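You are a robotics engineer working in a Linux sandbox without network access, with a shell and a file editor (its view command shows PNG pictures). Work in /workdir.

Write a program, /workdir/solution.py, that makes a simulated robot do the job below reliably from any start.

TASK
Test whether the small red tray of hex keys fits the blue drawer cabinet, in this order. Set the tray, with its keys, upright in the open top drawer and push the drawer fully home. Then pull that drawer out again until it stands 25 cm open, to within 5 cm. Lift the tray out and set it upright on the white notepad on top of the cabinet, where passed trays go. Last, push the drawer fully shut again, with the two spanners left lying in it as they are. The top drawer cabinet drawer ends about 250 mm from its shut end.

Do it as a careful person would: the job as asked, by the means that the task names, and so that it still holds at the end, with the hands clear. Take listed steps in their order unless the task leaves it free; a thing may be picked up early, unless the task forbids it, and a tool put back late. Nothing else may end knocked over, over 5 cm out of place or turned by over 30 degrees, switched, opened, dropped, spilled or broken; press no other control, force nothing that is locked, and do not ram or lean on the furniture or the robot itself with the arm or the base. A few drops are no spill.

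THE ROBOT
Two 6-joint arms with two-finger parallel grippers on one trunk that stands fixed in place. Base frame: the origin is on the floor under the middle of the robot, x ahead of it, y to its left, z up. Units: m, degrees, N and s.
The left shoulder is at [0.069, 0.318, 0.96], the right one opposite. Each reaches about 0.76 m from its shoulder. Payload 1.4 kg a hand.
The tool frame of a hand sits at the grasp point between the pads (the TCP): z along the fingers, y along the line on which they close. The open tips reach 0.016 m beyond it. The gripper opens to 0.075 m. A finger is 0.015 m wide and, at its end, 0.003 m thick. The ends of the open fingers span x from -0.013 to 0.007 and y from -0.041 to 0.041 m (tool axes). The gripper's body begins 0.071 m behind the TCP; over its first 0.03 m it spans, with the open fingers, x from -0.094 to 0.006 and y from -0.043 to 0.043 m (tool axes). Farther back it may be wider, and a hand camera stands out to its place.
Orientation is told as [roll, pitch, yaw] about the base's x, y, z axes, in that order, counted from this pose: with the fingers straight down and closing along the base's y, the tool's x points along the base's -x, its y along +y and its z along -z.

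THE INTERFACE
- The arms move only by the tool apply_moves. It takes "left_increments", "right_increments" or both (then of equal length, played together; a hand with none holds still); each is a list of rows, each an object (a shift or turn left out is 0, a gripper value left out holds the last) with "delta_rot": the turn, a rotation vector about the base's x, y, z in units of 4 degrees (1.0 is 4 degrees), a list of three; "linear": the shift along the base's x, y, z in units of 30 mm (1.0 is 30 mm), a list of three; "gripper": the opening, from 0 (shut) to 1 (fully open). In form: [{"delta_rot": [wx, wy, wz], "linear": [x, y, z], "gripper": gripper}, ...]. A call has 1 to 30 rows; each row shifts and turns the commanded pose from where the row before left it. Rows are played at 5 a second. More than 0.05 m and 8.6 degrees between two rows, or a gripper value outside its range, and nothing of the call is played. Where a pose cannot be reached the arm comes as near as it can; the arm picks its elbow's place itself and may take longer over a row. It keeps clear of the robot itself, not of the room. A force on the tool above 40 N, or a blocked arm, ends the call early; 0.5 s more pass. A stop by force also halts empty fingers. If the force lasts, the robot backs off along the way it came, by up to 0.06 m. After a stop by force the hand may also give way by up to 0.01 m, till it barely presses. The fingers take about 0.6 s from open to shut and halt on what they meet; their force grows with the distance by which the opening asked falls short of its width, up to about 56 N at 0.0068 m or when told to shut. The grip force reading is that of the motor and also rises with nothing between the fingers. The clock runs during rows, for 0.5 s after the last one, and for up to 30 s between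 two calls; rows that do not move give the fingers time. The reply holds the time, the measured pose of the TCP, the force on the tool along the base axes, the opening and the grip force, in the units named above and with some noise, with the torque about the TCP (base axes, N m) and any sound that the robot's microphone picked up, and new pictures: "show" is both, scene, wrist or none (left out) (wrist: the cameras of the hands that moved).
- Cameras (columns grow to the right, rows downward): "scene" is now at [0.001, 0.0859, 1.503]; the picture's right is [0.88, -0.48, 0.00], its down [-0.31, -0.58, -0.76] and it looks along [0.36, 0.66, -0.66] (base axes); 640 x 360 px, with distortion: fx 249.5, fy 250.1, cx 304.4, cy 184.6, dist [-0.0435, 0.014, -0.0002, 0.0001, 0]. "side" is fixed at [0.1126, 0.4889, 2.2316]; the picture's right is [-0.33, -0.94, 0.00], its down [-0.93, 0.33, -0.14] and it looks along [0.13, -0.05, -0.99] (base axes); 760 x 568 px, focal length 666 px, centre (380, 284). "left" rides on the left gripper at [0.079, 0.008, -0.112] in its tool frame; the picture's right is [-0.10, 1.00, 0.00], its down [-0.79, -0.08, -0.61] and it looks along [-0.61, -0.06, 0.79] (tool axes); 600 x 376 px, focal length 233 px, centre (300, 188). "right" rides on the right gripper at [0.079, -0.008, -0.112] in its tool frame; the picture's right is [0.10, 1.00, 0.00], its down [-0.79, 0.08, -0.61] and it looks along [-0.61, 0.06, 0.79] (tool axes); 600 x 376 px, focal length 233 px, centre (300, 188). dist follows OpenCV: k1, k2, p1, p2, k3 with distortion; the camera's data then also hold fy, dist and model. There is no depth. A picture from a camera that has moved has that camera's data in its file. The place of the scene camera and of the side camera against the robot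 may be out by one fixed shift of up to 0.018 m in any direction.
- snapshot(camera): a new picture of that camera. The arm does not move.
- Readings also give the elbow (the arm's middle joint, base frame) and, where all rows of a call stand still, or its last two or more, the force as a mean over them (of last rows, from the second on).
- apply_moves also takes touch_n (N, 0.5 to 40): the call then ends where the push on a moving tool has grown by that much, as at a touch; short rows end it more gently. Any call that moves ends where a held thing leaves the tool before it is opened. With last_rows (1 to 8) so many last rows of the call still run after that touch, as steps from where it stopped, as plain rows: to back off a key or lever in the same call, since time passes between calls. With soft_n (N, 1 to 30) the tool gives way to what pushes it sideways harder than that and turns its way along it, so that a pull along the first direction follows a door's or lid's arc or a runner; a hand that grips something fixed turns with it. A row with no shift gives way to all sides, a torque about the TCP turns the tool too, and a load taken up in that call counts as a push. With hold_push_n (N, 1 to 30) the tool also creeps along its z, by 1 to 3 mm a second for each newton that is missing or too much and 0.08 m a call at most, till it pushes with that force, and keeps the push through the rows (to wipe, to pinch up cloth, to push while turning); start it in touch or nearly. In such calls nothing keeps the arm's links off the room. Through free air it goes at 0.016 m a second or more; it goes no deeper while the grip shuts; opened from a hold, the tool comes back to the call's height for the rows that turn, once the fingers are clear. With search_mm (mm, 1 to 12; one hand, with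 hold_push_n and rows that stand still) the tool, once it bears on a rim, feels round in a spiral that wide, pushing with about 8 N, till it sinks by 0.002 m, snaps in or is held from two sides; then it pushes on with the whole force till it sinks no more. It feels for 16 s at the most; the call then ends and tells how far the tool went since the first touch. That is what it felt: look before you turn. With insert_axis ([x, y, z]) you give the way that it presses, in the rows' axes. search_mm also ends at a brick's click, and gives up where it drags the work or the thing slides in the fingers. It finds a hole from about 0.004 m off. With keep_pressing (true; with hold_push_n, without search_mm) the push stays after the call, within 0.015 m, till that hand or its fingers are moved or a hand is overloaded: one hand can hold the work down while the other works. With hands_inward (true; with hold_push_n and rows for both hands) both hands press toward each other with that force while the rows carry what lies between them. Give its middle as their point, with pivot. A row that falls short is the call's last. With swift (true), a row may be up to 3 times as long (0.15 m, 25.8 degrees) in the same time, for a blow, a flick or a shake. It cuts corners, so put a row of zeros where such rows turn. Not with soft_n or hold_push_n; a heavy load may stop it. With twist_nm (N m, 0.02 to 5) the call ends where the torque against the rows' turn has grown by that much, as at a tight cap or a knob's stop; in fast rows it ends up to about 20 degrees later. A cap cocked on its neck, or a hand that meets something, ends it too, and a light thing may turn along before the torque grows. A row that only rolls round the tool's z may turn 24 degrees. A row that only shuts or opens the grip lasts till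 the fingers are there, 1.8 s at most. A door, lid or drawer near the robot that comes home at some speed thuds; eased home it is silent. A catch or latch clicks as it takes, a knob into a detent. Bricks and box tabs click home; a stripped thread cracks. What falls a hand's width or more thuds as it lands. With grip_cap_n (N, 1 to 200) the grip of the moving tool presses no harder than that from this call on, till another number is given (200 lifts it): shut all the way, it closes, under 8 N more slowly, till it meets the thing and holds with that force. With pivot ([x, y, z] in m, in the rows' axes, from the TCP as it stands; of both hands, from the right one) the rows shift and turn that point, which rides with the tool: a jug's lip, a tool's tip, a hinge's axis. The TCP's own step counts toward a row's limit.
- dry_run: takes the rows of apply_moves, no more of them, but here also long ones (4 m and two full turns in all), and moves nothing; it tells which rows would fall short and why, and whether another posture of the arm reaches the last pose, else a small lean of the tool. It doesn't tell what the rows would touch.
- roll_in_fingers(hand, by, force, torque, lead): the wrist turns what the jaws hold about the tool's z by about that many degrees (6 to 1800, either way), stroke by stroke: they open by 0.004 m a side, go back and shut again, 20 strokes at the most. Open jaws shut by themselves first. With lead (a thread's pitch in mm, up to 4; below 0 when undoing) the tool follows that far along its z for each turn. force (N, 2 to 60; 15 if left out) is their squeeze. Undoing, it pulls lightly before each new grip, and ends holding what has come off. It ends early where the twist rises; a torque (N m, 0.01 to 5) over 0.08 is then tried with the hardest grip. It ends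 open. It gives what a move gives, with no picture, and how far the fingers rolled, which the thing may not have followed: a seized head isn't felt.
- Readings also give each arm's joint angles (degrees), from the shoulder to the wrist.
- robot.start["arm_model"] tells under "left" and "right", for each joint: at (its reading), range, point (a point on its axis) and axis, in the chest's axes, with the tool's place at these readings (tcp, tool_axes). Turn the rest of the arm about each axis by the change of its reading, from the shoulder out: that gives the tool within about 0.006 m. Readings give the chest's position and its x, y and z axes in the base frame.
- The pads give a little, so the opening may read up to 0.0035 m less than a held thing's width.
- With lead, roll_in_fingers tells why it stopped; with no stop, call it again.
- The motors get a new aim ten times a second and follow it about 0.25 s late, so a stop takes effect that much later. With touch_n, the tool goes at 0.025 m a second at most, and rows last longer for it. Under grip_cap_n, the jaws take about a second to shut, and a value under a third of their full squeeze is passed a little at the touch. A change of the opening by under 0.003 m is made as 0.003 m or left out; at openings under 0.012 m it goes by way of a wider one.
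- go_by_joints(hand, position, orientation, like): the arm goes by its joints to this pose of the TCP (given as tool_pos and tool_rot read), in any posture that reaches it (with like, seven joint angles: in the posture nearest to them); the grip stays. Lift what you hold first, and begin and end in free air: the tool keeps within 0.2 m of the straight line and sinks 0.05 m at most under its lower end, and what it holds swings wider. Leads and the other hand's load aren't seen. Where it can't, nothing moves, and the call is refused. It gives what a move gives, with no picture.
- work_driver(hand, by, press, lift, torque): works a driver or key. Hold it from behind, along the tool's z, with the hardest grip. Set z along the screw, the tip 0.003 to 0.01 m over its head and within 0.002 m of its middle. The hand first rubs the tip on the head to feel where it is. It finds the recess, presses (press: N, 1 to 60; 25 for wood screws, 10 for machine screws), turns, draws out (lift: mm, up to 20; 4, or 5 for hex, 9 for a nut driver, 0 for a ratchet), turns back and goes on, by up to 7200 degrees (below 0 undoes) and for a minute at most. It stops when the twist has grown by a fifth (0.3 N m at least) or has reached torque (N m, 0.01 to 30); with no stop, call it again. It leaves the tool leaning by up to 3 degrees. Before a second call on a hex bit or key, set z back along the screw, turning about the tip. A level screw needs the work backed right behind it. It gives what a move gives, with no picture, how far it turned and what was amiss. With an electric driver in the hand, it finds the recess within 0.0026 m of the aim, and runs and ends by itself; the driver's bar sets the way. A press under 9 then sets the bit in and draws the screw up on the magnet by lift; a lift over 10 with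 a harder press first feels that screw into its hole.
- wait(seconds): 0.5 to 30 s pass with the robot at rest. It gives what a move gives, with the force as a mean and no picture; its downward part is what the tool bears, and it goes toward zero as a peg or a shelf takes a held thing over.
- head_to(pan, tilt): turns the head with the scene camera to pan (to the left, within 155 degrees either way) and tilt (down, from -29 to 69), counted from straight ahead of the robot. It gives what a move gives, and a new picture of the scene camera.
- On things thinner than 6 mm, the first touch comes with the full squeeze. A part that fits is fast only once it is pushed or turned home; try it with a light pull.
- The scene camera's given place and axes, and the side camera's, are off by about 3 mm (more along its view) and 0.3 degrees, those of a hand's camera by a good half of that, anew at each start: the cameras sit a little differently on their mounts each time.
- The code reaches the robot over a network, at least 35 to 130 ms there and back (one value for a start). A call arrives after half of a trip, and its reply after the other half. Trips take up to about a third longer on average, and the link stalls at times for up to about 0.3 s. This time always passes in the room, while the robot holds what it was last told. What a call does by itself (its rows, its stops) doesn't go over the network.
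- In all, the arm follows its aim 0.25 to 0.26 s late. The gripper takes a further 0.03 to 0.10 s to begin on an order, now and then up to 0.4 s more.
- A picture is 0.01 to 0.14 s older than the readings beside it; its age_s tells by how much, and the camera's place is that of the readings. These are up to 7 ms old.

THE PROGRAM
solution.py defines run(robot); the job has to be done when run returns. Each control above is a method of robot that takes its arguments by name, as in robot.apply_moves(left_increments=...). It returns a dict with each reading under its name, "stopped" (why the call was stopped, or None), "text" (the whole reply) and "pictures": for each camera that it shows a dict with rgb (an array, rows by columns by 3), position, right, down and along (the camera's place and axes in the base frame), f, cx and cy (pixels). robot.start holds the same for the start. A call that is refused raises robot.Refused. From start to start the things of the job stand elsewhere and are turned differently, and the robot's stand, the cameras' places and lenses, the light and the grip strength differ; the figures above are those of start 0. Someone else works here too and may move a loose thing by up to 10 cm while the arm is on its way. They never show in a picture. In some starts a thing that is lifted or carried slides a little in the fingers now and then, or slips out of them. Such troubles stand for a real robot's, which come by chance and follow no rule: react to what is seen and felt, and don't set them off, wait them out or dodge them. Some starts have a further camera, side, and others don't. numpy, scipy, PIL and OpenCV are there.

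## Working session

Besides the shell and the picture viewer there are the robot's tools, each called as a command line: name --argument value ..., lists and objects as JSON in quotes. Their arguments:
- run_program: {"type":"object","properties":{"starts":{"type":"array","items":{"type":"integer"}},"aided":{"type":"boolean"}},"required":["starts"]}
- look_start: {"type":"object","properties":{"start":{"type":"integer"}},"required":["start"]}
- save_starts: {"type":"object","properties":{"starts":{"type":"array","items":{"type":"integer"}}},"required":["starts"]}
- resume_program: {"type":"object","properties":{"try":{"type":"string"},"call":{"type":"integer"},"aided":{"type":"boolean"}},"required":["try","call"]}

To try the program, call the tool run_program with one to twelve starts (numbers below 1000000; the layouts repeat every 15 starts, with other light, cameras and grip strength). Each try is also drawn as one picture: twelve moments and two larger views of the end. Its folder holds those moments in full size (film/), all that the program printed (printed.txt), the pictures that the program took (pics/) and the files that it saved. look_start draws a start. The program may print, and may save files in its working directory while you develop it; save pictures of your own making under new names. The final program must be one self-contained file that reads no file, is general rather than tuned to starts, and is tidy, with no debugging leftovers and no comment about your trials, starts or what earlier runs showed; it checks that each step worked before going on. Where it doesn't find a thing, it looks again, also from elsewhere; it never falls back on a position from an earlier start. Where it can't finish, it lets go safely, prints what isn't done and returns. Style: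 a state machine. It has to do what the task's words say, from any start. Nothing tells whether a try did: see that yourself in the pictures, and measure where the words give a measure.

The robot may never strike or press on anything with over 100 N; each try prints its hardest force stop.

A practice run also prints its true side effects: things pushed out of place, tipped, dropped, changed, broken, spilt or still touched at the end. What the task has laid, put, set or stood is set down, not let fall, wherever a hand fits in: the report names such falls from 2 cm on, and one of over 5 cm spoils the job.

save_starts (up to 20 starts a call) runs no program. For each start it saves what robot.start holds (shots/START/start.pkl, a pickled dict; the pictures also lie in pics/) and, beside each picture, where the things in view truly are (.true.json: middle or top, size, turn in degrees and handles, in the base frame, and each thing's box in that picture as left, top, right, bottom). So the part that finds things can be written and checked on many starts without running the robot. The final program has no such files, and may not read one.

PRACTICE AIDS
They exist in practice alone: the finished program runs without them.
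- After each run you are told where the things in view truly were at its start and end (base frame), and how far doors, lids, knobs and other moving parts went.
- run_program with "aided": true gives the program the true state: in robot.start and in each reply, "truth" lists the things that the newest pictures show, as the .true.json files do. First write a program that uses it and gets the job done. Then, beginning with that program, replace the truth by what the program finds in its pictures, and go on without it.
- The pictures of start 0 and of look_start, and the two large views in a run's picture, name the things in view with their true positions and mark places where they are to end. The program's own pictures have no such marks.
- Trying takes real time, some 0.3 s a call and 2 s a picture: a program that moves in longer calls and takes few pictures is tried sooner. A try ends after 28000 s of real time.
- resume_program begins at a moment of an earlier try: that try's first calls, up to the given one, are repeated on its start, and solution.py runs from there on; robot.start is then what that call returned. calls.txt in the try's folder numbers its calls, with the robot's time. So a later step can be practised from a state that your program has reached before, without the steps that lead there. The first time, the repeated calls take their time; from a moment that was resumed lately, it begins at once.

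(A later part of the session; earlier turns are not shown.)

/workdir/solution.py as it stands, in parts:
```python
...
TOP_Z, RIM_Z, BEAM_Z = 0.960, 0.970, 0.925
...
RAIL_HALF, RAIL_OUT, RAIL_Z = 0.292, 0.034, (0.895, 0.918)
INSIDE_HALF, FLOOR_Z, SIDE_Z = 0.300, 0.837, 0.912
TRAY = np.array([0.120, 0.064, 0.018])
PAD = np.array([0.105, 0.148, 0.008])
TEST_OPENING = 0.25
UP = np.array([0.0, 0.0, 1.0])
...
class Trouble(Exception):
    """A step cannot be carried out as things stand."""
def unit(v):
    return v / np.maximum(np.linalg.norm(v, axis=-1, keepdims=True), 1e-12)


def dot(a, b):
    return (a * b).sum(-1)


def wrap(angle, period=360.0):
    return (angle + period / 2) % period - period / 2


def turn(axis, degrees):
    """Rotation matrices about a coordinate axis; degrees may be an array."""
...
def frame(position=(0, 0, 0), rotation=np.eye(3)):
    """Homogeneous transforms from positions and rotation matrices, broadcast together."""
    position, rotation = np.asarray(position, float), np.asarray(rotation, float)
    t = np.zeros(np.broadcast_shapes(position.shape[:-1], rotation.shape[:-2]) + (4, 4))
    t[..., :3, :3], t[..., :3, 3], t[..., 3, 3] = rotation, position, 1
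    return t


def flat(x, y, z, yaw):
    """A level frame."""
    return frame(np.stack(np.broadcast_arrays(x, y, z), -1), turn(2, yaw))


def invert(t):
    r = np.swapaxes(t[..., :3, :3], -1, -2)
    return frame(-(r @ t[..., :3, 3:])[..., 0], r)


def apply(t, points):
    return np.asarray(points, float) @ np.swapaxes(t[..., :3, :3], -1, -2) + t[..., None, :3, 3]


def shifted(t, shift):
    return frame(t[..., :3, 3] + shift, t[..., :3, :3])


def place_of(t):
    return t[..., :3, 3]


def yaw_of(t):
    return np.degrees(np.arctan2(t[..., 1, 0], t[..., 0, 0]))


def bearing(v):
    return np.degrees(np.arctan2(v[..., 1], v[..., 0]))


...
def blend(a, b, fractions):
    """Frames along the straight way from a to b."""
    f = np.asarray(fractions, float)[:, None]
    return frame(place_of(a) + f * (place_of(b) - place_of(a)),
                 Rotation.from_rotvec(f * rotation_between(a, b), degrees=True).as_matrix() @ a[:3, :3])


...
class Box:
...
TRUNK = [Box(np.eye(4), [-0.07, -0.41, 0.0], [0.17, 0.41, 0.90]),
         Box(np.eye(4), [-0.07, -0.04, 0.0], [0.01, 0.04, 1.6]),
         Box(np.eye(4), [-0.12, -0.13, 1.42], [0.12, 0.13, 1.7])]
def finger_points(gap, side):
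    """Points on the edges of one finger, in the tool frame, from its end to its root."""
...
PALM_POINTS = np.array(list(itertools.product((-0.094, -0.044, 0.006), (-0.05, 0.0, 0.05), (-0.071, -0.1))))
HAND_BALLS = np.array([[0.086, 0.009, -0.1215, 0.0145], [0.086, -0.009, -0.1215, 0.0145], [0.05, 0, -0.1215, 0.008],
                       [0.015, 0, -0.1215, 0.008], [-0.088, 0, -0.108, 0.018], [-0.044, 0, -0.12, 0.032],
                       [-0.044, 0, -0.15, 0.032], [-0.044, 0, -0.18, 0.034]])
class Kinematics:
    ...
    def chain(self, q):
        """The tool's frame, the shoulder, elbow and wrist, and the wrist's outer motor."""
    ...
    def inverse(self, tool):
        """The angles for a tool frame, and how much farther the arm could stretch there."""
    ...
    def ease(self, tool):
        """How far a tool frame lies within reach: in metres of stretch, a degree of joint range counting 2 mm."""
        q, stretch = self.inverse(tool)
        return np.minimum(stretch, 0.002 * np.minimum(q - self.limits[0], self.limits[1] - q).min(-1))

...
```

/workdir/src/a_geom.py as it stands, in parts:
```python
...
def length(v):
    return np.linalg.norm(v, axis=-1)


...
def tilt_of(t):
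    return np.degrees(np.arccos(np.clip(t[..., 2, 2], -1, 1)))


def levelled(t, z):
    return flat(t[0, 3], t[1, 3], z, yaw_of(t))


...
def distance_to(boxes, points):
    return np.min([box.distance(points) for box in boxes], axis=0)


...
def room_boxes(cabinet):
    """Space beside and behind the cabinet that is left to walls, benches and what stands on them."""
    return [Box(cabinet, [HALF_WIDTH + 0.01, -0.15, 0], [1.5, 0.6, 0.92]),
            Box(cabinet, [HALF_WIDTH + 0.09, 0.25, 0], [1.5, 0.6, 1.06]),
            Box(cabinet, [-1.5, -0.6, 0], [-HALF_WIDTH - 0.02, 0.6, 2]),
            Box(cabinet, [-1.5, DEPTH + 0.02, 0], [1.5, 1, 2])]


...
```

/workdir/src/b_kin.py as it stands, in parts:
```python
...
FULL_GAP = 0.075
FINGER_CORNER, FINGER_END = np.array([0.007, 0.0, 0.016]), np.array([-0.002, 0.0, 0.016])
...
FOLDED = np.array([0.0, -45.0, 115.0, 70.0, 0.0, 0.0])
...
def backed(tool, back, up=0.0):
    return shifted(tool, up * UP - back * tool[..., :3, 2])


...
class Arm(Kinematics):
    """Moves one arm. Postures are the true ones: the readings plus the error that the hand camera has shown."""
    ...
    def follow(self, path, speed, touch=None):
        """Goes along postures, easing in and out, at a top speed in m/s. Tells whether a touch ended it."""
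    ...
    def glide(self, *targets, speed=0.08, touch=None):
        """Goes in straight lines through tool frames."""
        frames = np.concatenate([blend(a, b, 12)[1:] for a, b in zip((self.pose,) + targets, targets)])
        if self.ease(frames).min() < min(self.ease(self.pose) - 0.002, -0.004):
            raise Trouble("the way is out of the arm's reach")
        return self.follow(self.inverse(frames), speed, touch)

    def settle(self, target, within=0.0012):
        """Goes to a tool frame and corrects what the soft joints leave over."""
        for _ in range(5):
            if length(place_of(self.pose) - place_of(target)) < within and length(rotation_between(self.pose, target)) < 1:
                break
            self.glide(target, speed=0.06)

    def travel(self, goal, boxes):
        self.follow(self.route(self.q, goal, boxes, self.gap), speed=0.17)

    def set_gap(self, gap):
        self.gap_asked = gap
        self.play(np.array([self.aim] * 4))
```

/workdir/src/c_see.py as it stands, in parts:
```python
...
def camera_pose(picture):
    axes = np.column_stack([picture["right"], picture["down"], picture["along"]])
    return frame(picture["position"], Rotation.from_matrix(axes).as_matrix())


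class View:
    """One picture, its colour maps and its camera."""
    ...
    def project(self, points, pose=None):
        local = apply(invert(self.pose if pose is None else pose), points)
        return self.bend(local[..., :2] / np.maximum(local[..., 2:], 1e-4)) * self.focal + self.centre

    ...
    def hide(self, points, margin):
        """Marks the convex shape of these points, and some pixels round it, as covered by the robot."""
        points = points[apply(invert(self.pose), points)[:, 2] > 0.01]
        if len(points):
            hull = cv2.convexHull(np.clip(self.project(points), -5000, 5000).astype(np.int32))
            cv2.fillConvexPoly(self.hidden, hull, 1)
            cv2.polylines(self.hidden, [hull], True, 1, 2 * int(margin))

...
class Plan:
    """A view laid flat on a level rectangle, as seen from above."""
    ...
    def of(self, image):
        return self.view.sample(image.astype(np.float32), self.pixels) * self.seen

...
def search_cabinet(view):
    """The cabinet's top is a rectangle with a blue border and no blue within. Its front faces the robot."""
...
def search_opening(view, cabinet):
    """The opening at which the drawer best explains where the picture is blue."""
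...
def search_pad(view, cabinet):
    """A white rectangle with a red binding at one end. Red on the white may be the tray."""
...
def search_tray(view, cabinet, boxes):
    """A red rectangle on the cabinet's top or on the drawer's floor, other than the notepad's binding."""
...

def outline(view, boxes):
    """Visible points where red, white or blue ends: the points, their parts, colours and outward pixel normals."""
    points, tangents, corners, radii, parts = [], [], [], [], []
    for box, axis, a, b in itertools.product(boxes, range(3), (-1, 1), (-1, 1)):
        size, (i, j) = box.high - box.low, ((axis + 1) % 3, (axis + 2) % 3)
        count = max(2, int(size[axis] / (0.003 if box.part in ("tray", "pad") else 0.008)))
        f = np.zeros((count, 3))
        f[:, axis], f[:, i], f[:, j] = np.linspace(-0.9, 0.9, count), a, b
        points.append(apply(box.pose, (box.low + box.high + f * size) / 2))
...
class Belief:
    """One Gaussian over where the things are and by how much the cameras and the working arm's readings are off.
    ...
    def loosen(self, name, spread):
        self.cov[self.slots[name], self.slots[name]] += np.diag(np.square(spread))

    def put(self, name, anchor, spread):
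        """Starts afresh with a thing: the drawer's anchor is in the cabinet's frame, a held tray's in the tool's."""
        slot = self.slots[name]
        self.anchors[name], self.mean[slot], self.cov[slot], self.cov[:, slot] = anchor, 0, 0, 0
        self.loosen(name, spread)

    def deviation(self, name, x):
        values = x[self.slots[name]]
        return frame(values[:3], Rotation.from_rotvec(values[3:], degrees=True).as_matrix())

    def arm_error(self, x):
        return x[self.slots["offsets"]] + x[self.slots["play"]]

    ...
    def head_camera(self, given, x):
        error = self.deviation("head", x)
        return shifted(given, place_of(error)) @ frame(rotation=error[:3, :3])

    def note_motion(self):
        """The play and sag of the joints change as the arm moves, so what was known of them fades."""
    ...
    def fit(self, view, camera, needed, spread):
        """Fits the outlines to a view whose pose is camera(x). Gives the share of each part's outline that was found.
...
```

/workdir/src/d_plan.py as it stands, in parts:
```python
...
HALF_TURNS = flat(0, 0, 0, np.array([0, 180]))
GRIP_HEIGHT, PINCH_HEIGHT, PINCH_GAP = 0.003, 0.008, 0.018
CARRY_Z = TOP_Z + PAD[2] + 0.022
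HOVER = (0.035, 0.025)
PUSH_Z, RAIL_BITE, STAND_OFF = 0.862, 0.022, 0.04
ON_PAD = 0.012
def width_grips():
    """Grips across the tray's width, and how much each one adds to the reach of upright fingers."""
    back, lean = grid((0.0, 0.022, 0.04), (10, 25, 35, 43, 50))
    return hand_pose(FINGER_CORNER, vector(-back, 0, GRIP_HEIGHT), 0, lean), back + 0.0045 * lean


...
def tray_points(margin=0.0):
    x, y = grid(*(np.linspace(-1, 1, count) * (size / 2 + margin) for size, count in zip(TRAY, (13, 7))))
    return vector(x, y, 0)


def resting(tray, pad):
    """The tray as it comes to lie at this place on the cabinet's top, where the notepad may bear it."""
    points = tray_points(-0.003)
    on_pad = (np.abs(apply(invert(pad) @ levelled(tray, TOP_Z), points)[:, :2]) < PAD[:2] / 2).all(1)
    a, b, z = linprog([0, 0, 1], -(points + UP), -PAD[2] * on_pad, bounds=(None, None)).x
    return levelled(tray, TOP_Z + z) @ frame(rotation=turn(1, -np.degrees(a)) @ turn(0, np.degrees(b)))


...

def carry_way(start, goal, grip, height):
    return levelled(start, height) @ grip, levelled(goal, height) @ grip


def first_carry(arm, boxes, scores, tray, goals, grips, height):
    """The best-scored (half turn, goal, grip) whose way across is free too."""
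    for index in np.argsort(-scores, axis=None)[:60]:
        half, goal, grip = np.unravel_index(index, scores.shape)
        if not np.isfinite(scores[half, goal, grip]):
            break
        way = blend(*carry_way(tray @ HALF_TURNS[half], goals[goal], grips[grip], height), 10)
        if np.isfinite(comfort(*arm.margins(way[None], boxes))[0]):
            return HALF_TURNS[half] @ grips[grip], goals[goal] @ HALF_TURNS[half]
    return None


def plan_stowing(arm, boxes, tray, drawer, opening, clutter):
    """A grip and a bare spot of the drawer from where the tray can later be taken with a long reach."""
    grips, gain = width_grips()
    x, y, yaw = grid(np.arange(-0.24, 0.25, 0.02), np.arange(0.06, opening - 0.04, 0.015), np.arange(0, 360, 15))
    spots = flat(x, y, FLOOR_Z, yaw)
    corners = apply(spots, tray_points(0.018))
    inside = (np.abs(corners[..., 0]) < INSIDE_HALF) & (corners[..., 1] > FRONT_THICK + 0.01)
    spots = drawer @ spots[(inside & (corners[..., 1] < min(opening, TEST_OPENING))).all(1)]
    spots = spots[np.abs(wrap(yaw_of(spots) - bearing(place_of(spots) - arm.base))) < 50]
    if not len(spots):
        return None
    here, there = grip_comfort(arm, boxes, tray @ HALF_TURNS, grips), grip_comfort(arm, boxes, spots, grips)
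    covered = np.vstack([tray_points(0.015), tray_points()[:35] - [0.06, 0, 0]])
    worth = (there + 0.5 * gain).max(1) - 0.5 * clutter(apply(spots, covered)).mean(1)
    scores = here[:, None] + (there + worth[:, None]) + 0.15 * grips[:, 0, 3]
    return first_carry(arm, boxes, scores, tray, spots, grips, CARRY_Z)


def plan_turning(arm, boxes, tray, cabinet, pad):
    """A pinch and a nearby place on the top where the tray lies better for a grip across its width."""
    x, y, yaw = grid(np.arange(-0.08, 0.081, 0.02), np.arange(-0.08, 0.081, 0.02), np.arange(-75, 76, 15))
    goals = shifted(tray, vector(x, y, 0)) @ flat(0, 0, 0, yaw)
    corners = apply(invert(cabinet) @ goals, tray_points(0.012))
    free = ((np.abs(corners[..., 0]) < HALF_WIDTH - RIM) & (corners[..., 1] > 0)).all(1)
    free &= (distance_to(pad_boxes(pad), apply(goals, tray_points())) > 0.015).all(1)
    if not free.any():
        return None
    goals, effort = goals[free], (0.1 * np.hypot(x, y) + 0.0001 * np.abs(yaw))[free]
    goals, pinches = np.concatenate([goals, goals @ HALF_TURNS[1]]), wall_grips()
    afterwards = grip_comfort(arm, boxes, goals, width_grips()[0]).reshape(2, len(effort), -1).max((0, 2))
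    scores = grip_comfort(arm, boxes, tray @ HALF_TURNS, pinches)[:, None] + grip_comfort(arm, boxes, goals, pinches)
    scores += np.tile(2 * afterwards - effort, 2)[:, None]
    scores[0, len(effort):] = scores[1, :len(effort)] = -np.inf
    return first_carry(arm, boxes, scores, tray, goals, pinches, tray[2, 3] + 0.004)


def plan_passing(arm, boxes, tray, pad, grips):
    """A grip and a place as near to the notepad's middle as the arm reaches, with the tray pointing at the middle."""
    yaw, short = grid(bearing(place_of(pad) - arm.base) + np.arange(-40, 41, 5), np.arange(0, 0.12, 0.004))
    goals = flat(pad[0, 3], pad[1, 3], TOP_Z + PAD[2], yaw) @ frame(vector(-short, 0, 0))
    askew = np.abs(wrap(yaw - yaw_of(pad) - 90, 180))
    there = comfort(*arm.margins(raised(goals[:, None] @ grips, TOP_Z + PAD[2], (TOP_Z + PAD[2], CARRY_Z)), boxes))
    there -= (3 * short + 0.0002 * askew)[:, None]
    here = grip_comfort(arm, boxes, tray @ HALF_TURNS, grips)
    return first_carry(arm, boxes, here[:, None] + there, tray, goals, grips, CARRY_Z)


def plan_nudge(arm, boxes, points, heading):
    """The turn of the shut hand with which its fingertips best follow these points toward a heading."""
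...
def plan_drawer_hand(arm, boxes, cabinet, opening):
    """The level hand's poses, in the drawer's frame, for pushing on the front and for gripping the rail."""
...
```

```bash
cd /workdir; cat > src/e_job.py <<'E'
# ---------------------------------------------------------------------------------------------------------
# The job
# ---------------------------------------------------------------------------------------------------------
class State(enum.Enum):
    FOLD = "fold the arms"
    LOOK = "find the cabinet, the tray and the notepad"
    STOW = "set the tray in the drawer"
    PUSH = "push the drawer home"
    PULL = "pull the drawer out"
    PASS = "set the tray on the notepad"
    NUDGE = "slide the tray to the notepad's middle"
    DONE = "done"


class Job:
    """Every action leads back to LOOK, which checks what was achieved and chooses what comes next."""

    MOST_TRIES = {State.LOOK: 40, State.PUSH: 6, State.PULL: 5}
    HEAD_SWEEP = [(pan, 38) for pan in (0, 55, -55, 110, -110)]

    def __init__(self, robot):
        self.robot, self.belief = robot, Belief()
        self.arms = [Arm(robot, side) for side in ("left", "right")]
        self.arm = None
        self.mount = None
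        self.clutter = None
        self.stowed = self.tested = self.reopened = False
        self.tries = dict.fromkeys(State, 0)

    def run(self):
        actions = {State.FOLD: self.fold, State.LOOK: self.look, State.STOW: self.stow, State.PUSH: self.push,
                   State.PULL: self.pull, State.PASS: self.pass_tray, State.NUDGE: self.nudge}
        state = State.FOLD
        while state is not State.DONE:
            self.tries[state] += 1
            if self.tries[state] > self.MOST_TRIES.get(state, 7):
                print(f"Not done: could not {state.value}, so the job ends there.")
                return
            try:
                state = actions[state]() or State.LOOK
            except (Trouble, self.robot.Refused) as trouble:
                print(f"While trying to {state.value}: {trouble}.")
                self.let_go()
                state = State.LOOK
        print("Done: the tray fits the drawer and stands on the notepad, and the drawer is shut.")

    # What is known

    @property
    def opening(self):
        return -(invert(self.belief.pose("cabinet")) @ self.belief.pose("drawer"))[1, 3]

    def obstacles(self, *names):
        boxes = TRUNK + [Box(frame(arm.base), [-0.2, -0.16, -0.1], [0.2, 0.16, 0.35])
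                         for arm in self.arms if arm is not self.arm]
        return boxes + self.belief.boxes("cabinet", *names) + room_boxes(self.belief.pose("cabinet"))

    def off_pad_middle(self):
        return length((place_of(self.belief.pose("tray")) - place_of(self.belief.pose("pad")))[:2])

    def lay_tray(self, pose, spread, turn_spread):
        """Believes the tray to lie at about this place, on whatever bears it there."""
        if pose[2, 3] < BEAM_Z:
            pose, rocking = levelled(pose, FLOOR_Z), 0.3
        elif "pad" in self.belief.anchors and distance_to(self.belief.boxes("pad"), apply(pose, tray_points())).min() < 0.02:
            pose, rocking = resting(pose, self.belief.pose("pad")), 1.5
        else:
            pose, rocking = levelled(pose, TOP_Z), 0.2
        self.belief.holding = False
        self.belief.put("tray", pose, [spread, spread, 0.001 * rocking, rocking, rocking, turn_spread])

    # Looking

    def hand_look(self, *needed):
        """Corrects the belief, and with it the arm's posture, by a picture of the hand camera."""
        arm, belief = self.arm, self.belief
        view = View(self.robot.snapshot(camera=arm.side)["pictures"][arm.side])
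        tool = view.pose @ invert(self.mount)
        for points in (finger_points(arm.gap, 1), finger_points(arm.gap, -1), PALM_POINTS):
            view.hide(apply(tool, points), 2)
        belief.note_motion()
        spread = 4 + 3 * np.sqrt(np.diag(belief.cov)[belief.slots["offsets"]]).max()
        shares = belief.fit(view, lambda x: belief.tool(x) @ self.mount @ belief.deviation("lens", x), needed, spread)
        arm.error = belief.arm_error(belief.mean)
        for name in needed:
            if shares.get(name, 0) <= 0.5:
                raise Trouble(f"the hand camera does not show the {name} where it was")

    def head_view(self, pan_tilt=None):
        """A picture of the head's camera, and a function that fits the belief to it and tells if a part was found."""
        reply = self.robot.head_to(pan=pan_tilt[0], tilt=pan_tilt[1]) if pan_tilt else self.robot.snapshot(camera="scene")
        view = View(reply["pictures"]["scene"])
        given = view.pose
        for arm in self.arms:
            tool, joints, motor = arm.chain(arm.q)
            for link in zip(joints, joints[1:] + [motor]):
                view.hide(np.array(link), 0.045 * view.focal[0] / length(link[1] - place_of(given)))
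            hand = [PALM_POINTS, HAND_BALLS[:, :3], finger_points(arm.gap, 1), finger_points(arm.gap, -1)]
            view.hide(np.vstack([motor, apply(tool, np.vstack(hand))]), 8)
        view.pose = self.belief.head_camera(given, self.belief.mean)

        def shows(name):
            shares = self.belief.fit(view, lambda x: self.belief.head_camera(given, x), [name], 2)
            view.pose = self.belief.head_camera(given, self.belief.mean)
            return shares.get(name, 0) > 0.6

        return view, shows

    def find_cabinet(self):
        """Searches with the head, and leaves it turned to the cabinet."""
        for pan_tilt in [None] + self.HEAD_SWEEP:
            view, _ = self.head_view(pan_tilt)
            cabinet = search_cabinet(view)
            if cabinet is None:
                continue
            sight = apply(cabinet, [[0.05, 0, TOP_Z]])[0] - place_of(view.pose)
            view, shows = self.head_view((float(bearing(sight)), float(np.degrees(np.arcsin(-unit(sight)[2])))))
            self.belief.put("cabinet", cabinet, [0.03, 0.03, 0, 0, 0, 3])
            self.belief.put("drawer", frame([0, -search_opening(view, cabinet), 0]), [0, 0.02, 0, 0, 0, 0])
            if shows("cabinet"):
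                return
            self.belief.anchors.clear()
        raise Trouble("the cabinet is not in sight")

    def find_things(self):
        """Finds the drawer, the notepad and the tray anew. Gives the names of those that do not show."""
        belief, missing = self.belief, []
        view, shows = self.head_view()
        cabinet = belief.pose("cabinet")
        earlier = {name: belief.pose(name) for name in ("pad", "tray") if name in belief.anchors}
        for name in earlier:
            del belief.anchors[name]
        belief.put("drawer", frame([0, -search_opening(view, cabinet), 0]), [0, 0.01, 0, 0, 0, 0])
        if not shows("drawer"):
            missing.append("drawer")
        searches = {"pad": lambda: search_pad(view, cabinet), "tray": lambda: search_tray(view, cabinet, belief.boxes())}
        for name, search in searches.items():
            for pose in (search(), earlier.get(name)):
                if pose is None:
                    continue
                if name == "pad":
                    belief.put(name, pose, [0.008, 0.008, 0, 0, 0, 5])
                else:
                    self.lay_tray(pose, 0.008, 5)
                if shows(name):
                    break
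                del belief.anchors[name]
            else:
                missing.append(name)
        self.clutter = clutter_map(view, belief.pose("drawer"), belief.boxes("cabinet", "drawer"))
        return missing

    # Moving

    def stand_aside(self, swing):
        """Folds the working arm, out of the head's sight of the cabinet."""
        outward = np.sign(self.arm.base[1])
        self.arm.travel(FOLDED + [outward * swing, 0, 0, 0, 0, 0], self.obstacles("drawer", "pad", "tray"))

    def check_hold(self, width):
        if abs(self.arm.gap - width) > 0.008 or self.arm.gap < 0.0005:
            raise Trouble("the fingers do not hold the tray")

    def take(self, grip, gap, width):
        """Comes down to the tray, looking at each stage, and grips it."""
        arm, belief = self.arm, self.belief
        arm.set_gap(gap)
        arm.travel(arm.inverse(backed(belief.pose("tray") @ grip, *HOVER)), self.obstacles("drawer", "pad", "tray"))
        for back, up in (HOVER, (0.012, 0.016), (0, 0)):
            for _ in range(4):
                arm.settle(backed(belief.pose("tray") @ grip, back, up))
                belief.loosen("tray", [0.002, 0.002, 0, 0, 0, 1])
                self.hand_look("tray")
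                miss = place_of(invert(backed(belief.pose("tray") @ grip, back, up)) @ arm.pose)
                if back == HOVER[0] or (abs(miss[1]) < 0.002 and length(miss) < 0.003):
                    break
        if length(miss) > 0.006:
            raise Trouble("the fingers do not get round the tray")
        held = invert(arm.pose) @ belief.pose("tray")
        arm.set_gap(0.0)
        self.check_hold(width)
        belief.put("tray", held, [0.002, 0.002, 0.002, 1, 2, 2])
        belief.holding = True

    def grip_now(self, grip):
        """The grip as it now is, where the tray has slid in the fingers."""
        self.belief.loosen("tray", [0.003, 0.002, 0.002, 1, 3, 1])
        self.hand_look("tray")
        seen = invert(self.belief.pose("tray")) @ self.arm.pose
        swivel = bearing(seen[:3, 1]) - bearing(grip[:3, 1])
        return frame(apply(seen, [FINGER_CORNER])[0], turn(2, swivel) @ grip[:3, :3]) @ frame(-FINGER_CORNER)

    def set_down(self, goal, grip):
        """Lowers the tray till it is borne, opens the fingers and takes the hand away."""
        arm = self.arm
        arm.glide(shifted(goal @ grip, -0.008 * UP), speed=0.008, touch=4)
        tray = self.belief.pose("tray")
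        arm.set_gap(FULL_GAP if arm.gap > 0.03 else PINCH_GAP)
        self.lay_tray(tray, 0.005, 3)
        arm.glide(backed(arm.pose, 0.01, 0.02), backed(arm.pose, *HOVER), speed=0.04)

    def carry(self, grip, goal):
        arm, width = self.arm, self.arm.gap
        arm.glide(levelled(self.belief.pose("tray"), CARRY_Z) @ grip, speed=0.06)
        self.check_hold(width)
        grip = self.grip_now(grip)
        above = shifted(goal, 0.012 * UP)
        arm.glide(levelled(goal, CARRY_Z if goal[2, 3] < BEAM_Z else above[2, 3]) @ grip)
        arm.settle(above @ grip, within=0.003)
        self.check_hold(width)
        self.set_down(goal, self.grip_now(grip))

    def let_go(self):
        """After trouble: opens the fingers and backs away."""
        arm = self.arm
        if arm is None:
            return
        try:
            if self.belief.holding:
                arm.glide(shifted(arm.pose, -0.03 * UP), speed=0.01, touch=4)
                tray = self.belief.pose("tray")
                self.lay_tray(tray, 0.02, 10)
            if arm.gap > 0.001 and arm.gap_asked == 0:
                arm.set_gap(min(FULL_GAP, arm.gap + 0.02))
            arm.glide(backed(arm.pose, 0.03), speed=0.04)
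        except (Trouble, self.robot.Refused) as trouble:
            print(f"While letting go: {trouble}.")

    # The states

    def fold(self):
        """Lifts each hand straight out of whatever it hangs in, then draws it in."""
        for arm in self.arms:
            lifts = [shifted(arm.pose, height * UP) for height in np.arange(0.02, 0.12, 0.01)]
            arm.glide(max((pose for pose in lifts if arm.ease(pose) > 0.008), key=lambda pose: pose[2, 3], default=arm.pose))
            drawn_in = FOLDED + arm.q * [1, 0, 0, 0, 0, 0]
            aside = FOLDED + [np.sign(arm.base[1]) * 50, 0, 0, 0, 0, 0]
            arm.follow(np.vstack([np.linspace(arm.q, drawn_in, 20), np.linspace(drawn_in, aside, 20)]), speed=0.17)

    def look(self):
        belief = self.belief
        if self.arm is None:
            self.find_cabinet()
            middle = apply(belief.pose("cabinet"), [[0.1, 0.1, TOP_Z]])[0]
            self.arm = belief.arm = min(self.arms, key=lambda arm: length(arm.base - middle))
            self.arm.error = belief.arm_error(belief.mean)
            self.mount = (invert(Arm(self.robot, self.arm.side).read_pose)
                          @ camera_pose(self.robot.start["pictures"][self.arm.side]))
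        for swing in (50, 110, 0):
            self.stand_aside(swing)
            missing = self.find_things()
            if self.stowed and self.opening < TEST_OPENING - 0.05 and "tray" in missing:
                missing.remove("tray")
            if not missing:
                return self.next_state()
        raise Trouble(f"the {' and the '.join(missing)} cannot be seen")

    def next_state(self):
        shut, open_enough = self.opening < 0.005, abs(self.opening - TEST_OPENING) < 0.025
        if "tray" in self.belief.anchors:
            self.stowed = self.belief.pose("tray")[2, 3] < BEAM_Z
        if not self.tested:
            if not self.stowed:
                return State.STOW if self.opening > TEST_OPENING - 0.05 else State.PULL
            if not shut:
                return State.PUSH
            self.tested = True
        self.reopened |= open_enough
        if not self.reopened or (self.stowed and not open_enough):
            return State.PULL
        if self.off_pad_middle() > ON_PAD:
            borne = self.belief.pose("tray")[2, 3] > TOP_Z + 0.001
            return State.NUDGE if borne else State.PASS
        return State.DONE if shut else State.PUSH

    def turn_tray(self):
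        """Slides the tray round by an end wall, to where the hand can take it by its sides."""
        belief = self.belief
        plan = plan_turning(self.arm, self.obstacles("drawer", "pad"), *map(belief.pose, ("tray", "cabinet", "pad")))
        if plan is None:
            raise Trouble("the tray is out of reach")
        grip, goal = plan
        self.take(grip, PINCH_GAP, TRAY_WALL)
        lifted, moved = carry_way(belief.pose("tray"), goal, grip, goal[2, 3] + 0.003)
        self.arm.glide(lifted, moved, speed=0.03)
        self.set_down(goal, grip)

    def stow(self):
        belief = self.belief
        plan = plan_stowing(self.arm, self.obstacles("drawer", "pad"), belief.pose("tray"), belief.pose("drawer"),
                            self.opening, self.clutter)
        if plan is None:
            return self.turn_tray()
        self.take(plan[0], FULL_GAP, TRAY[1])
        self.carry(*plan)

    def push(self):
        arm, belief = self.arm, self.belief
        cabinet, away = belief.pose("cabinet"), frame([0, -STAND_OFF, 0])
        push, _ = plan_drawer_hand(arm, self.obstacles(), cabinet, self.opening)
        arm.set_gap(0.0)
        arm.travel(arm.inverse(belief.pose("drawer") @ away @ push), self.obstacles("drawer", "pad", "tray"))
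        self.hand_look()
        cabinet = belief.pose("cabinet")
        arm.settle(belief.pose("drawer") @ away @ push, within=0.003)
        if self.opening > 0.03:
            arm.glide(belief.pose("drawer") @ push, speed=0.04)
            arm.glide(cabinet @ frame([0, -0.03, 0]) @ push, speed=0.06)
        belief.put("drawer", np.eye(4), [0, 0.02, 0, 0, 0, 0])
        if self.stowed:
            belief.anchors.pop("tray", None)
        arm.glide(cabinet @ frame([0, 0.03, 0]) @ push, speed=0.015, touch=10)
        arm.glide(cabinet @ away @ push, speed=0.05)

    def pull(self):
        arm, belief = self.arm, self.belief
        away = frame([0, -STAND_OFF, 0])
        _, grip = plan_drawer_hand(arm, self.obstacles(), belief.pose("cabinet"), self.opening)
        arm.set_gap(FULL_GAP)
        arm.travel(arm.inverse(belief.pose("drawer") @ away @ grip), self.obstacles("drawer", "pad", "tray"))
        self.hand_look()
        arm.settle(belief.pose("drawer") @ away @ grip, within=0.003)
        arm.settle(belief.pose("drawer") @ grip, within=0.003)
        arm.set_gap(0.0)
        if abs(arm.gap - np.ptp(RAIL_Z)) > 0.008:
            raise Trouble("the fingers do not hold the rail")
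        out = -belief.pose("cabinet")[:3, 1]
        arm.glide(shifted(arm.pose, (TEST_OPENING - self.opening) * out), speed=0.05)
        belief.put("drawer", frame([0, -TEST_OPENING, 0]), [0, 0.02, 0, 0, 0, 0])
        arm.set_gap(FULL_GAP)
        arm.glide(shifted(arm.pose, STAND_OFF * out), speed=0.05)

    def pass_tray(self):
        belief = self.belief
        plan = plan_passing(self.arm, self.obstacles("drawer", "pad"), belief.pose("tray"), belief.pose("pad"),
                            width_grips()[0])
        if plan is None:
            return self.turn_tray()
        self.take(plan[0], FULL_GAP, TRAY[1])
        self.carry(*plan)

    def nudge(self):
        """Pushes the tray's near end with the shut fingertips, in short strokes that steer it to the middle."""
        arm, belief, axes = self.arm, self.belief, None
        arm.set_gap(0.0)
        for _ in range(8):
            tray = belief.pose("tray")
            tray = tray @ HALF_TURNS[int(dot(tray[:3, 0], place_of(tray) - arm.base) < 0)]
            ahead, aside = place_of(invert(tray) @ belief.pose("pad"))[:2]
            if ahead < 0.005:
                break
            steer = np.clip(aside / max(ahead, 0.02), -0.4, 0.4)
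            contact = np.array([-TRAY[0] / 2, -0.04 * steer, 0.012])
            way = unit(np.array([1, steer, 0]))
            start, end, last = apply(tray, contact + np.outer([-0.012, min(ahead, 0.022), ahead], way))
            last[2] = TOP_Z + PAD[2] + contact[2]
            if axes is None:
                axes = plan_nudge(arm, self.obstacles("drawer", "pad"), np.array([start, last]), yaw_of(tray))
                if axes is None:
                    raise Trouble("the notepad's middle is out of reach")
                above = backed(frame(start, axes) @ frame(-FINGER_END), 0.02, 0.02)
                arm.travel(arm.inverse(above), self.obstacles("drawer", "pad", "tray"))
                self.hand_look("tray", "pad")
                continue
            start, end = frame([start, end], axes) @ frame(-FINGER_END)
            arm.settle(start, within=0.002)
            arm.glide(end, speed=0.02)
            self.lay_tray(shifted(belief.pose("tray"), min(ahead, 0.022) * tray[:3, :3] @ way), 0.006, 5)
            belief.loosen("pad", [0.001, 0.001, 0, 0, 0, 0.5])
            self.hand_look("tray", "pad")
        arm.glide(backed(arm.pose, 0.03, 0.02), speed=0.04)


def run(robot):
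    Job(robot).run()
E
python - <<'E'
p='/workdir/src/c_see.py';s=open(p).read()
s=s.replace('''def outline(view, boxes):''','''def clutter_map(view, drawer, boxes):
    """A function that tells, for points, how likely something lies on the drawer's floor there."""
    plan = Plan(view, drawer, (-INSIDE_HALF, INSIDE_HALF), (0, TRAVEL), FLOOR_Z + 0.005, 0.004, boxes)
    light = cv2.medianBlur(view.light, 3)
    busy = plan.of(np.abs(view.light - cv2.medianBlur(np.uint8(np.clip(light, 0, 255)), 15)) > 6 + 0.12 * light)
    inner = ndimage.binary_erosion(plan.seen, iterations=3)
    likely = np.where(inner, ndimage.gaussian_filter(busy * inner, 2), 0.02)

    def at(points):
        cells = (apply(invert(drawer), points)[..., :2] + [INSIDE_HALF, 0]) / plan.cell
        return ndimage.map_coordinates(likely, np.moveaxis(cells, -1, 0), order=1, mode="nearest")

    return at


def outline(view, boxes):''')
open(p,'w').write(s)
p='/workdir/src/d_plan.py';s=open(p).read()
s=s.replace("(TOP_Z + PAD[2], CARRY_Z)), boxes))","TOP_Z + PAD[2] + np.array([0, 0.012])), boxes))")
s=s.replace("""    worth = (there + 0.5 * gain).max(1) - 0.5 * clutter(apply(spots, covered)).mean(1)
""","""    worth = (there + 0.5 * gain).max(1) - 1.5 * clutter(apply(spots, covered)).mean(1)
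    worth -= 0.04 * length(place_of(spots) - place_of(tray))
""")
s=s.replace("""def carry_way(start, goal, grip, height):
    return levelled(start, height) @ grip, levelled(goal, height) @ grip


def first_carry(arm, boxes, scores, tray, goals, grips, height):""","""def first_carry(arm, boxes, scores, tray, goals, grips, heights):""")
s=s.replace("""        way = blend(*carry_way(tray @ HALF_TURNS[half], goals[goal], grips[grip], height), 10)
""","""        ends = tray @ HALF_TURNS[half], goals[goal]
        way = blend(*(levelled(pose, z) @ grips[grip] for pose, z in zip(ends, heights)), 10)
""")
s=s.replace("spots, grips, CARRY_Z)","spots, grips, (CARRY_Z, CARRY_Z))").replace("pinches, tray[2, 3] + 0.004)","pinches, [tray[2, 3] + 0.003] * 2)").replace("goals, grips, CARRY_Z)","goals, grips, (CARRY_Z, TOP_Z + PAD[2] + 0.012))")
open(p,'w').write(s)
p='/workdir/src/e_job.py';s=open(p).read()
s=s.replace("""        lifted, moved = carry_way(belief.pose("tray"), goal, grip, goal[2, 3] + 0.003)
        self.arm.glide(lifted, moved, speed=0.03)
""","""        self.arm.glide(*(levelled(pose, goal[2, 3] + 0.003) @ grip for pose in (belief.pose("tray"), goal)), speed=0.03)
""")
open(p,'w').write(s)
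E
cat > dev/debug.py <<'E'


# ---- development wrapper ----
import pickle, traceback, time
_LOG = open('log.txt', 'w')
_D = {'n': 0, 'truth': {}, 'job': None, 'clock': 0, 'pic': None}
def _log(*a):
    print(f"[{_D['clock']:6.1f}]", *a, file=_LOG, flush=True)
def _r(v, k=1, d=1): return np.round(np.asarray(v, float) * k, d).tolist()
class _Proxy:
    def __init__(s, r): s._r = r; s.start = r.start; s.Refused = r.Refused; s._note(r.start); s.calls = 0
    def _note(s, rep):
        _D['clock'] = rep.get('clock', _D['clock'])
        for t in rep.get('truth') or []: _D['truth'][t['name']] = dict(t, at=_D['clock'])
        if rep.get('pictures'): _D['pic'] = list(rep['pictures'].values())[0]
    def __getattr__(s, n):
        f = getattr(s._r, n)
        def g(**k):
            rep = f(**k); s.calls += 1; s._note(rep)
            ex = [l for l in rep['text'].split('\n') if l and not l.startswith(('left_', 'right_', 'chest', 'head', 'clock', 'right joints', 'left joints', 'stops so', 'picture', 'scene', 'left:', 'right:'))]
            if ex and n == 'apply_moves': _log('   TEXT', ex)
            return rep
        return g
def _cab():
    T = _D['truth']; ins = T.get('top drawer cabinet drawer inside'); dr = T.get('top drawer cabinet drawer')
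    if 'C' not in _D and ins and dr: _D['C'] = flat(*dr['handles'][0][:2], 0, ins['yaw']) @ frame([0, dr['now'] + .0368, 0])
    return _D.get('C')
def _state():
    b = _D['job'].belief; out = []
    if 'cabinet' not in b.anchors: return ''
    c = invert(b.pose('cabinet')); C = _cab()
    for n, tn in (('tray', 'hex key tray'), ('pad', 'notepad')):
        if n in b.anchors:
            p = c @ b.pose(n); s = f"{n} {_r(place_of(p), 1000)} y{yaw_of(p):.0f} t{tilt_of(p):.1f}"
            t = _D['truth'].get(tn)
            if t and C is not None:
                q = invert(C) @ flat(*t['centre'], t['yaw']); mid = apply(p, [[0, 0, .009 if n == 'tray' else .004]])[0]
                s += f" err{_r(mid - place_of(q), 1000, 0)} {wrap(yaw_of(p) - yaw_of(q), 180):.0f} T{t['tilt']}"
            out.append(s)
    t = _D['truth'].get('top drawer cabinet drawer')
    if 'drawer' in b.anchors: out.append(f"open {_D['job'].opening * 1000:.1f}" + (f" ({t['now'] * 1000:.1f})" if t else ''))
    return ' | '.join(out)
_fit = Belief.fit
def _dfit(s, view, camera, needed, spread):
    job = _D['job']; wrist = view.size[0] == 600
    snap = dict(pic=_D['pic'], mean=s.mean.copy(), cov=s.cov.copy(), anchors=dict(s.anchors), holding=s.holding, needed=needed, spread=spread, hidden=view.hidden, truth=dict(_D['truth']),
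                side=job.arm and job.arm.side, read=job.arm and job.arm.read_pose, mount=job.mount, wrist=wrist, start={k: v for k, v in job.robot.start.items() if k != 'pictures'})
    sh = _fit(s, view, camera, needed, spread)
    _D['n'] += 1; n = _D['n']
    pickle.dump(snap, open(f'fit{n:03d}.pkl', 'wb'))
    _log(f"  fit{n:03d}", 'W' if wrist else 'S', list(needed), {k[:3]: round(float(v), 2) for k, v in sorted(sh.items())}, _state(), ('dq %s' % _r(s.arm_error(s.mean))) if wrist else '')
    if wrist or needed[0] == 'tray' or sh.get(needed[0], 0) < .7:
        im = (255 * (_D['pic']['rgb'][..., ::-1] / 255.) ** .7).astype(np.uint8).copy()
        try:
            pose = view.pose; view.pose = camera(s.mean)
            P, parts, col, N = outline(view, s.boxes())
            for p, c in zip(view.project(P), col): cv2.circle(im, tuple(np.round(p).astype(int).tolist()), 0, {'red': (0, 255, 0), 'white': (255, 0, 255), 'blue': (0, 255, 255)}[c], 1)
            view.pose = pose
        except Exception as e: _log('draw', e)
        if wrist: im = im[::-1, ::-1].copy()
        cv2.putText(im, f"{n} t={_D['clock']:.0f}", (3, 14), 0, .5, (0, 255, 0)); cv2.imwrite(f'ov{n:03d}.png', im)
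    return sh
Belief.fit = _dfit
_play = Arm.play
def _dplay(s, aims, **o):
    r = _play(s, aims, **o); j = _D['job']
    c = invert(j.belief.pose('cabinet')) if 'cabinet' in j.belief.anchors else np.eye(4)
    _log(f"    #{s.robot.calls} {s.side[0]} n{len(aims)} tip", _r(apply(c @ s.pose, [FINGER_CORNER])[0], 1000), 'lag', _r(c[:3, :3] @ (place_of(aims[-1]) - place_of(s.read_pose)), 1000), 'F', _r(c[:3, :3] @ s.reply[s.side + '_contact_force']), 'gap', s.gap, 'q', _r(s.q, 1, 0), o or '', r or '')
    return r
Arm.play = _dplay
def _wrap(name):
    f = getattr(Job, name)
    def g(s, *a, **k):
        _log('>>', name, _state() if name in ('stow', 'push', 'pull', 'pass_tray', 'nudge', 'let_go') else '')
        try: return f(s, *a, **k)
        except Trouble as e: _log('!! TROUBLE', name, e); raise
    setattr(Job, name, g)
for _n in ('fold', 'look', 'stow', 'push', 'pull', 'pass_tray', 'nudge', 'turn_tray', 'take', 'carry', 'set_down', 'let_go'): _wrap(_n)
def run(robot):
    job = _D['job'] = Job(_Proxy(robot))
    try: job.run()
    except Exception: _log(traceback.format_exc()); print(traceback.format_exc()[-900:])
    _log('END', _state()); print({k.name: v for k, v in job.tries.items()}, 'cpu %.0f' % time.process_time())
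E
cat > build.sh <<'E'
#!/bin/sh
cd /workdir
if [ "$1" = final ]; then cat src/*.py > solution.py; else cat src/*.py dev/debug.py > solution.py; fi
python -m py_compile solution.py && wc -l solution.py
E
chmod +x build.sh; ./build.sh; python -m pyflakes solution.py 2>&1 | head; python dev/t_plan.py | cut -c1-200 | head -3
```

```text
1368 solution.py
python3.13: No module named pyflakes
 0 left padD 0.642 TURN (at -0.058 hd 90 lean 50) [0.221 0.05  0.   ]->[ 0.235  0.092 45.   ] stow (at 0.000 hd 0 lean 50) [  0.1  -0.1 150. ] pass (at 0.000 hd 0 lean 50) short 0.000 nudge (at 0.000 
 1 right padD 0.715 stow (at 0.000 hd 180 lean 50) [  0.1  -0.1 -30. ] pass (at 0.040 hd 180 lean 43) short 0.068 nudge (at 0.013 hd 3 lean 52) rail (at -0.022 hd 120 lean 90) q [ 59.  80.  57. -48.  
 2 right padD 0.639 stow (at 0.000 hd 180 lean 43) [  0.12  -0.1  -30.  ] pass (at 0.022 hd 180 lean 43) short 0.012 nudge (at 0.010 hd 10 lean 45) rail (at -0.052 hd 120 lean 90) q [ 60.  76.  68. -5
```

run_program --starts '[1]' --aided true

```text
start 1: the program ran to its end; ended at 177 s after 98 calls; force stops 0; side effects: none; picture: runs/006_start1/film.png
truly, at the start (base frame, m): hex key tray middle [0.579, -0.374, 0.969], turned -135.0 degrees; top drawer cabinet drawer inside top [0.643, -0.077, 0.837], turned -135.0 degrees; top drawer cabinet drawer middle [0.577, -0.011, 0.863], slid to 0.25 (shut 0.0, open 0.375); notepad middle [0.774, -0.262, 0.964], turned -170.0 degrees; paint brush middle [0.403, -0.474, 0.868], turned -45.0 degrees; blank flange middle [0.304, -0.544, 0.871], turned -135.0 degrees; 6 mm hex key middle [0.575, -0.373, 0.967], turned -135.0 degrees; 5 mm hex key middle [0.585, -0.375, 0.966], turned -135.0 degrees; 4 mm hex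 key middle [0.595, -0.376, 0.966], turned -135.0 degrees; adjustable spanner middle [0.603, 0.062, 0.845], turned -147.0 degrees; grease tin middle [0.177, -0.601, 0.877], turned -135.0 degrees; spanner middle [0.678, -0.105, 0.841], turned -103.0 degrees; bronze bush middle [0.057, -0.665, 0.87], turned -135.0 degrees
truly, at the end (base frame, m): hex key tray middle [0.571, -0.073, 0.846], turned -134.0 degrees; top drawer cabinet drawer inside top [0.643, -0.077, 0.837], turned -135.0 degrees; top drawer cabinet drawer middle [0.577, -0.011, 0.863], slid to 0.25 (shut 0.0, open 0.375); notepad middle [0.774, -0.262, 0.964], turned -170.0 degrees; grease tin middle [0.177, -0.601, 0.877], turned -135.0 degrees; blank flange middle [0.304, -0.544, 0.871], turned -135.0 degrees; paint brush middle [0.403, -0.474, 0.868], turned -45.0 degrees; bronze bush middle [0.057, -0.665, 0.87], turned -135.0 degrees; bronze bush middle [0.099, -0.707, 0.87], turned -135.0 degrees; bronze bush middle [0.141, -0.75, 0.87], turned -135.0 degrees
truly, parts that move: top drawer cabinet drawer slides from 0 (shut) to 375 (open) mm: 250 at the start, 250 to 250 on the way, 250 at the end; second drawer cabinet drawer slides from 0 (shut) to 375 (open) mm: 0 at the start, 0 to 0 on the way, 0 at the end; third drawer cabinet drawer slides from 0 (shut) to 375 (open) mm: 0 at the start, 0 to 0 on the way, 0 at the end; fourth drawer cabinet drawer slides from 0 (shut) to 375 (open) mm: 0 at the start, 0 to 0 on the way, 0 at the end
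While trying to set the tray in the drawer: the right arm was stopped: stopped in row 5 (right hand): the held thing left the tool; the commanded pose is now the measured one.
While trying to push the drawer home: the drawer's front is out of reach.
While trying to push the drawer home: the drawer's front is out of reach.
While trying to push the drawer home: the drawer's front is out of reach.
While trying to push the drawer home: the drawer's front is out of reach.
While trying to push the drawer home: the drawer's front is out of reach.
While trying to push the drawer home: the drawer's front is out of reach.
Not done: could not push the drawer home, so the job ends there.
{'FOLD': 1, 'LOOK': 9, 'STOW': 2, 'PUSH': 7, 'PULL': 0, 'PASS': 0, 'NUDGE': 0, 'DONE': 0} cpu 37
```

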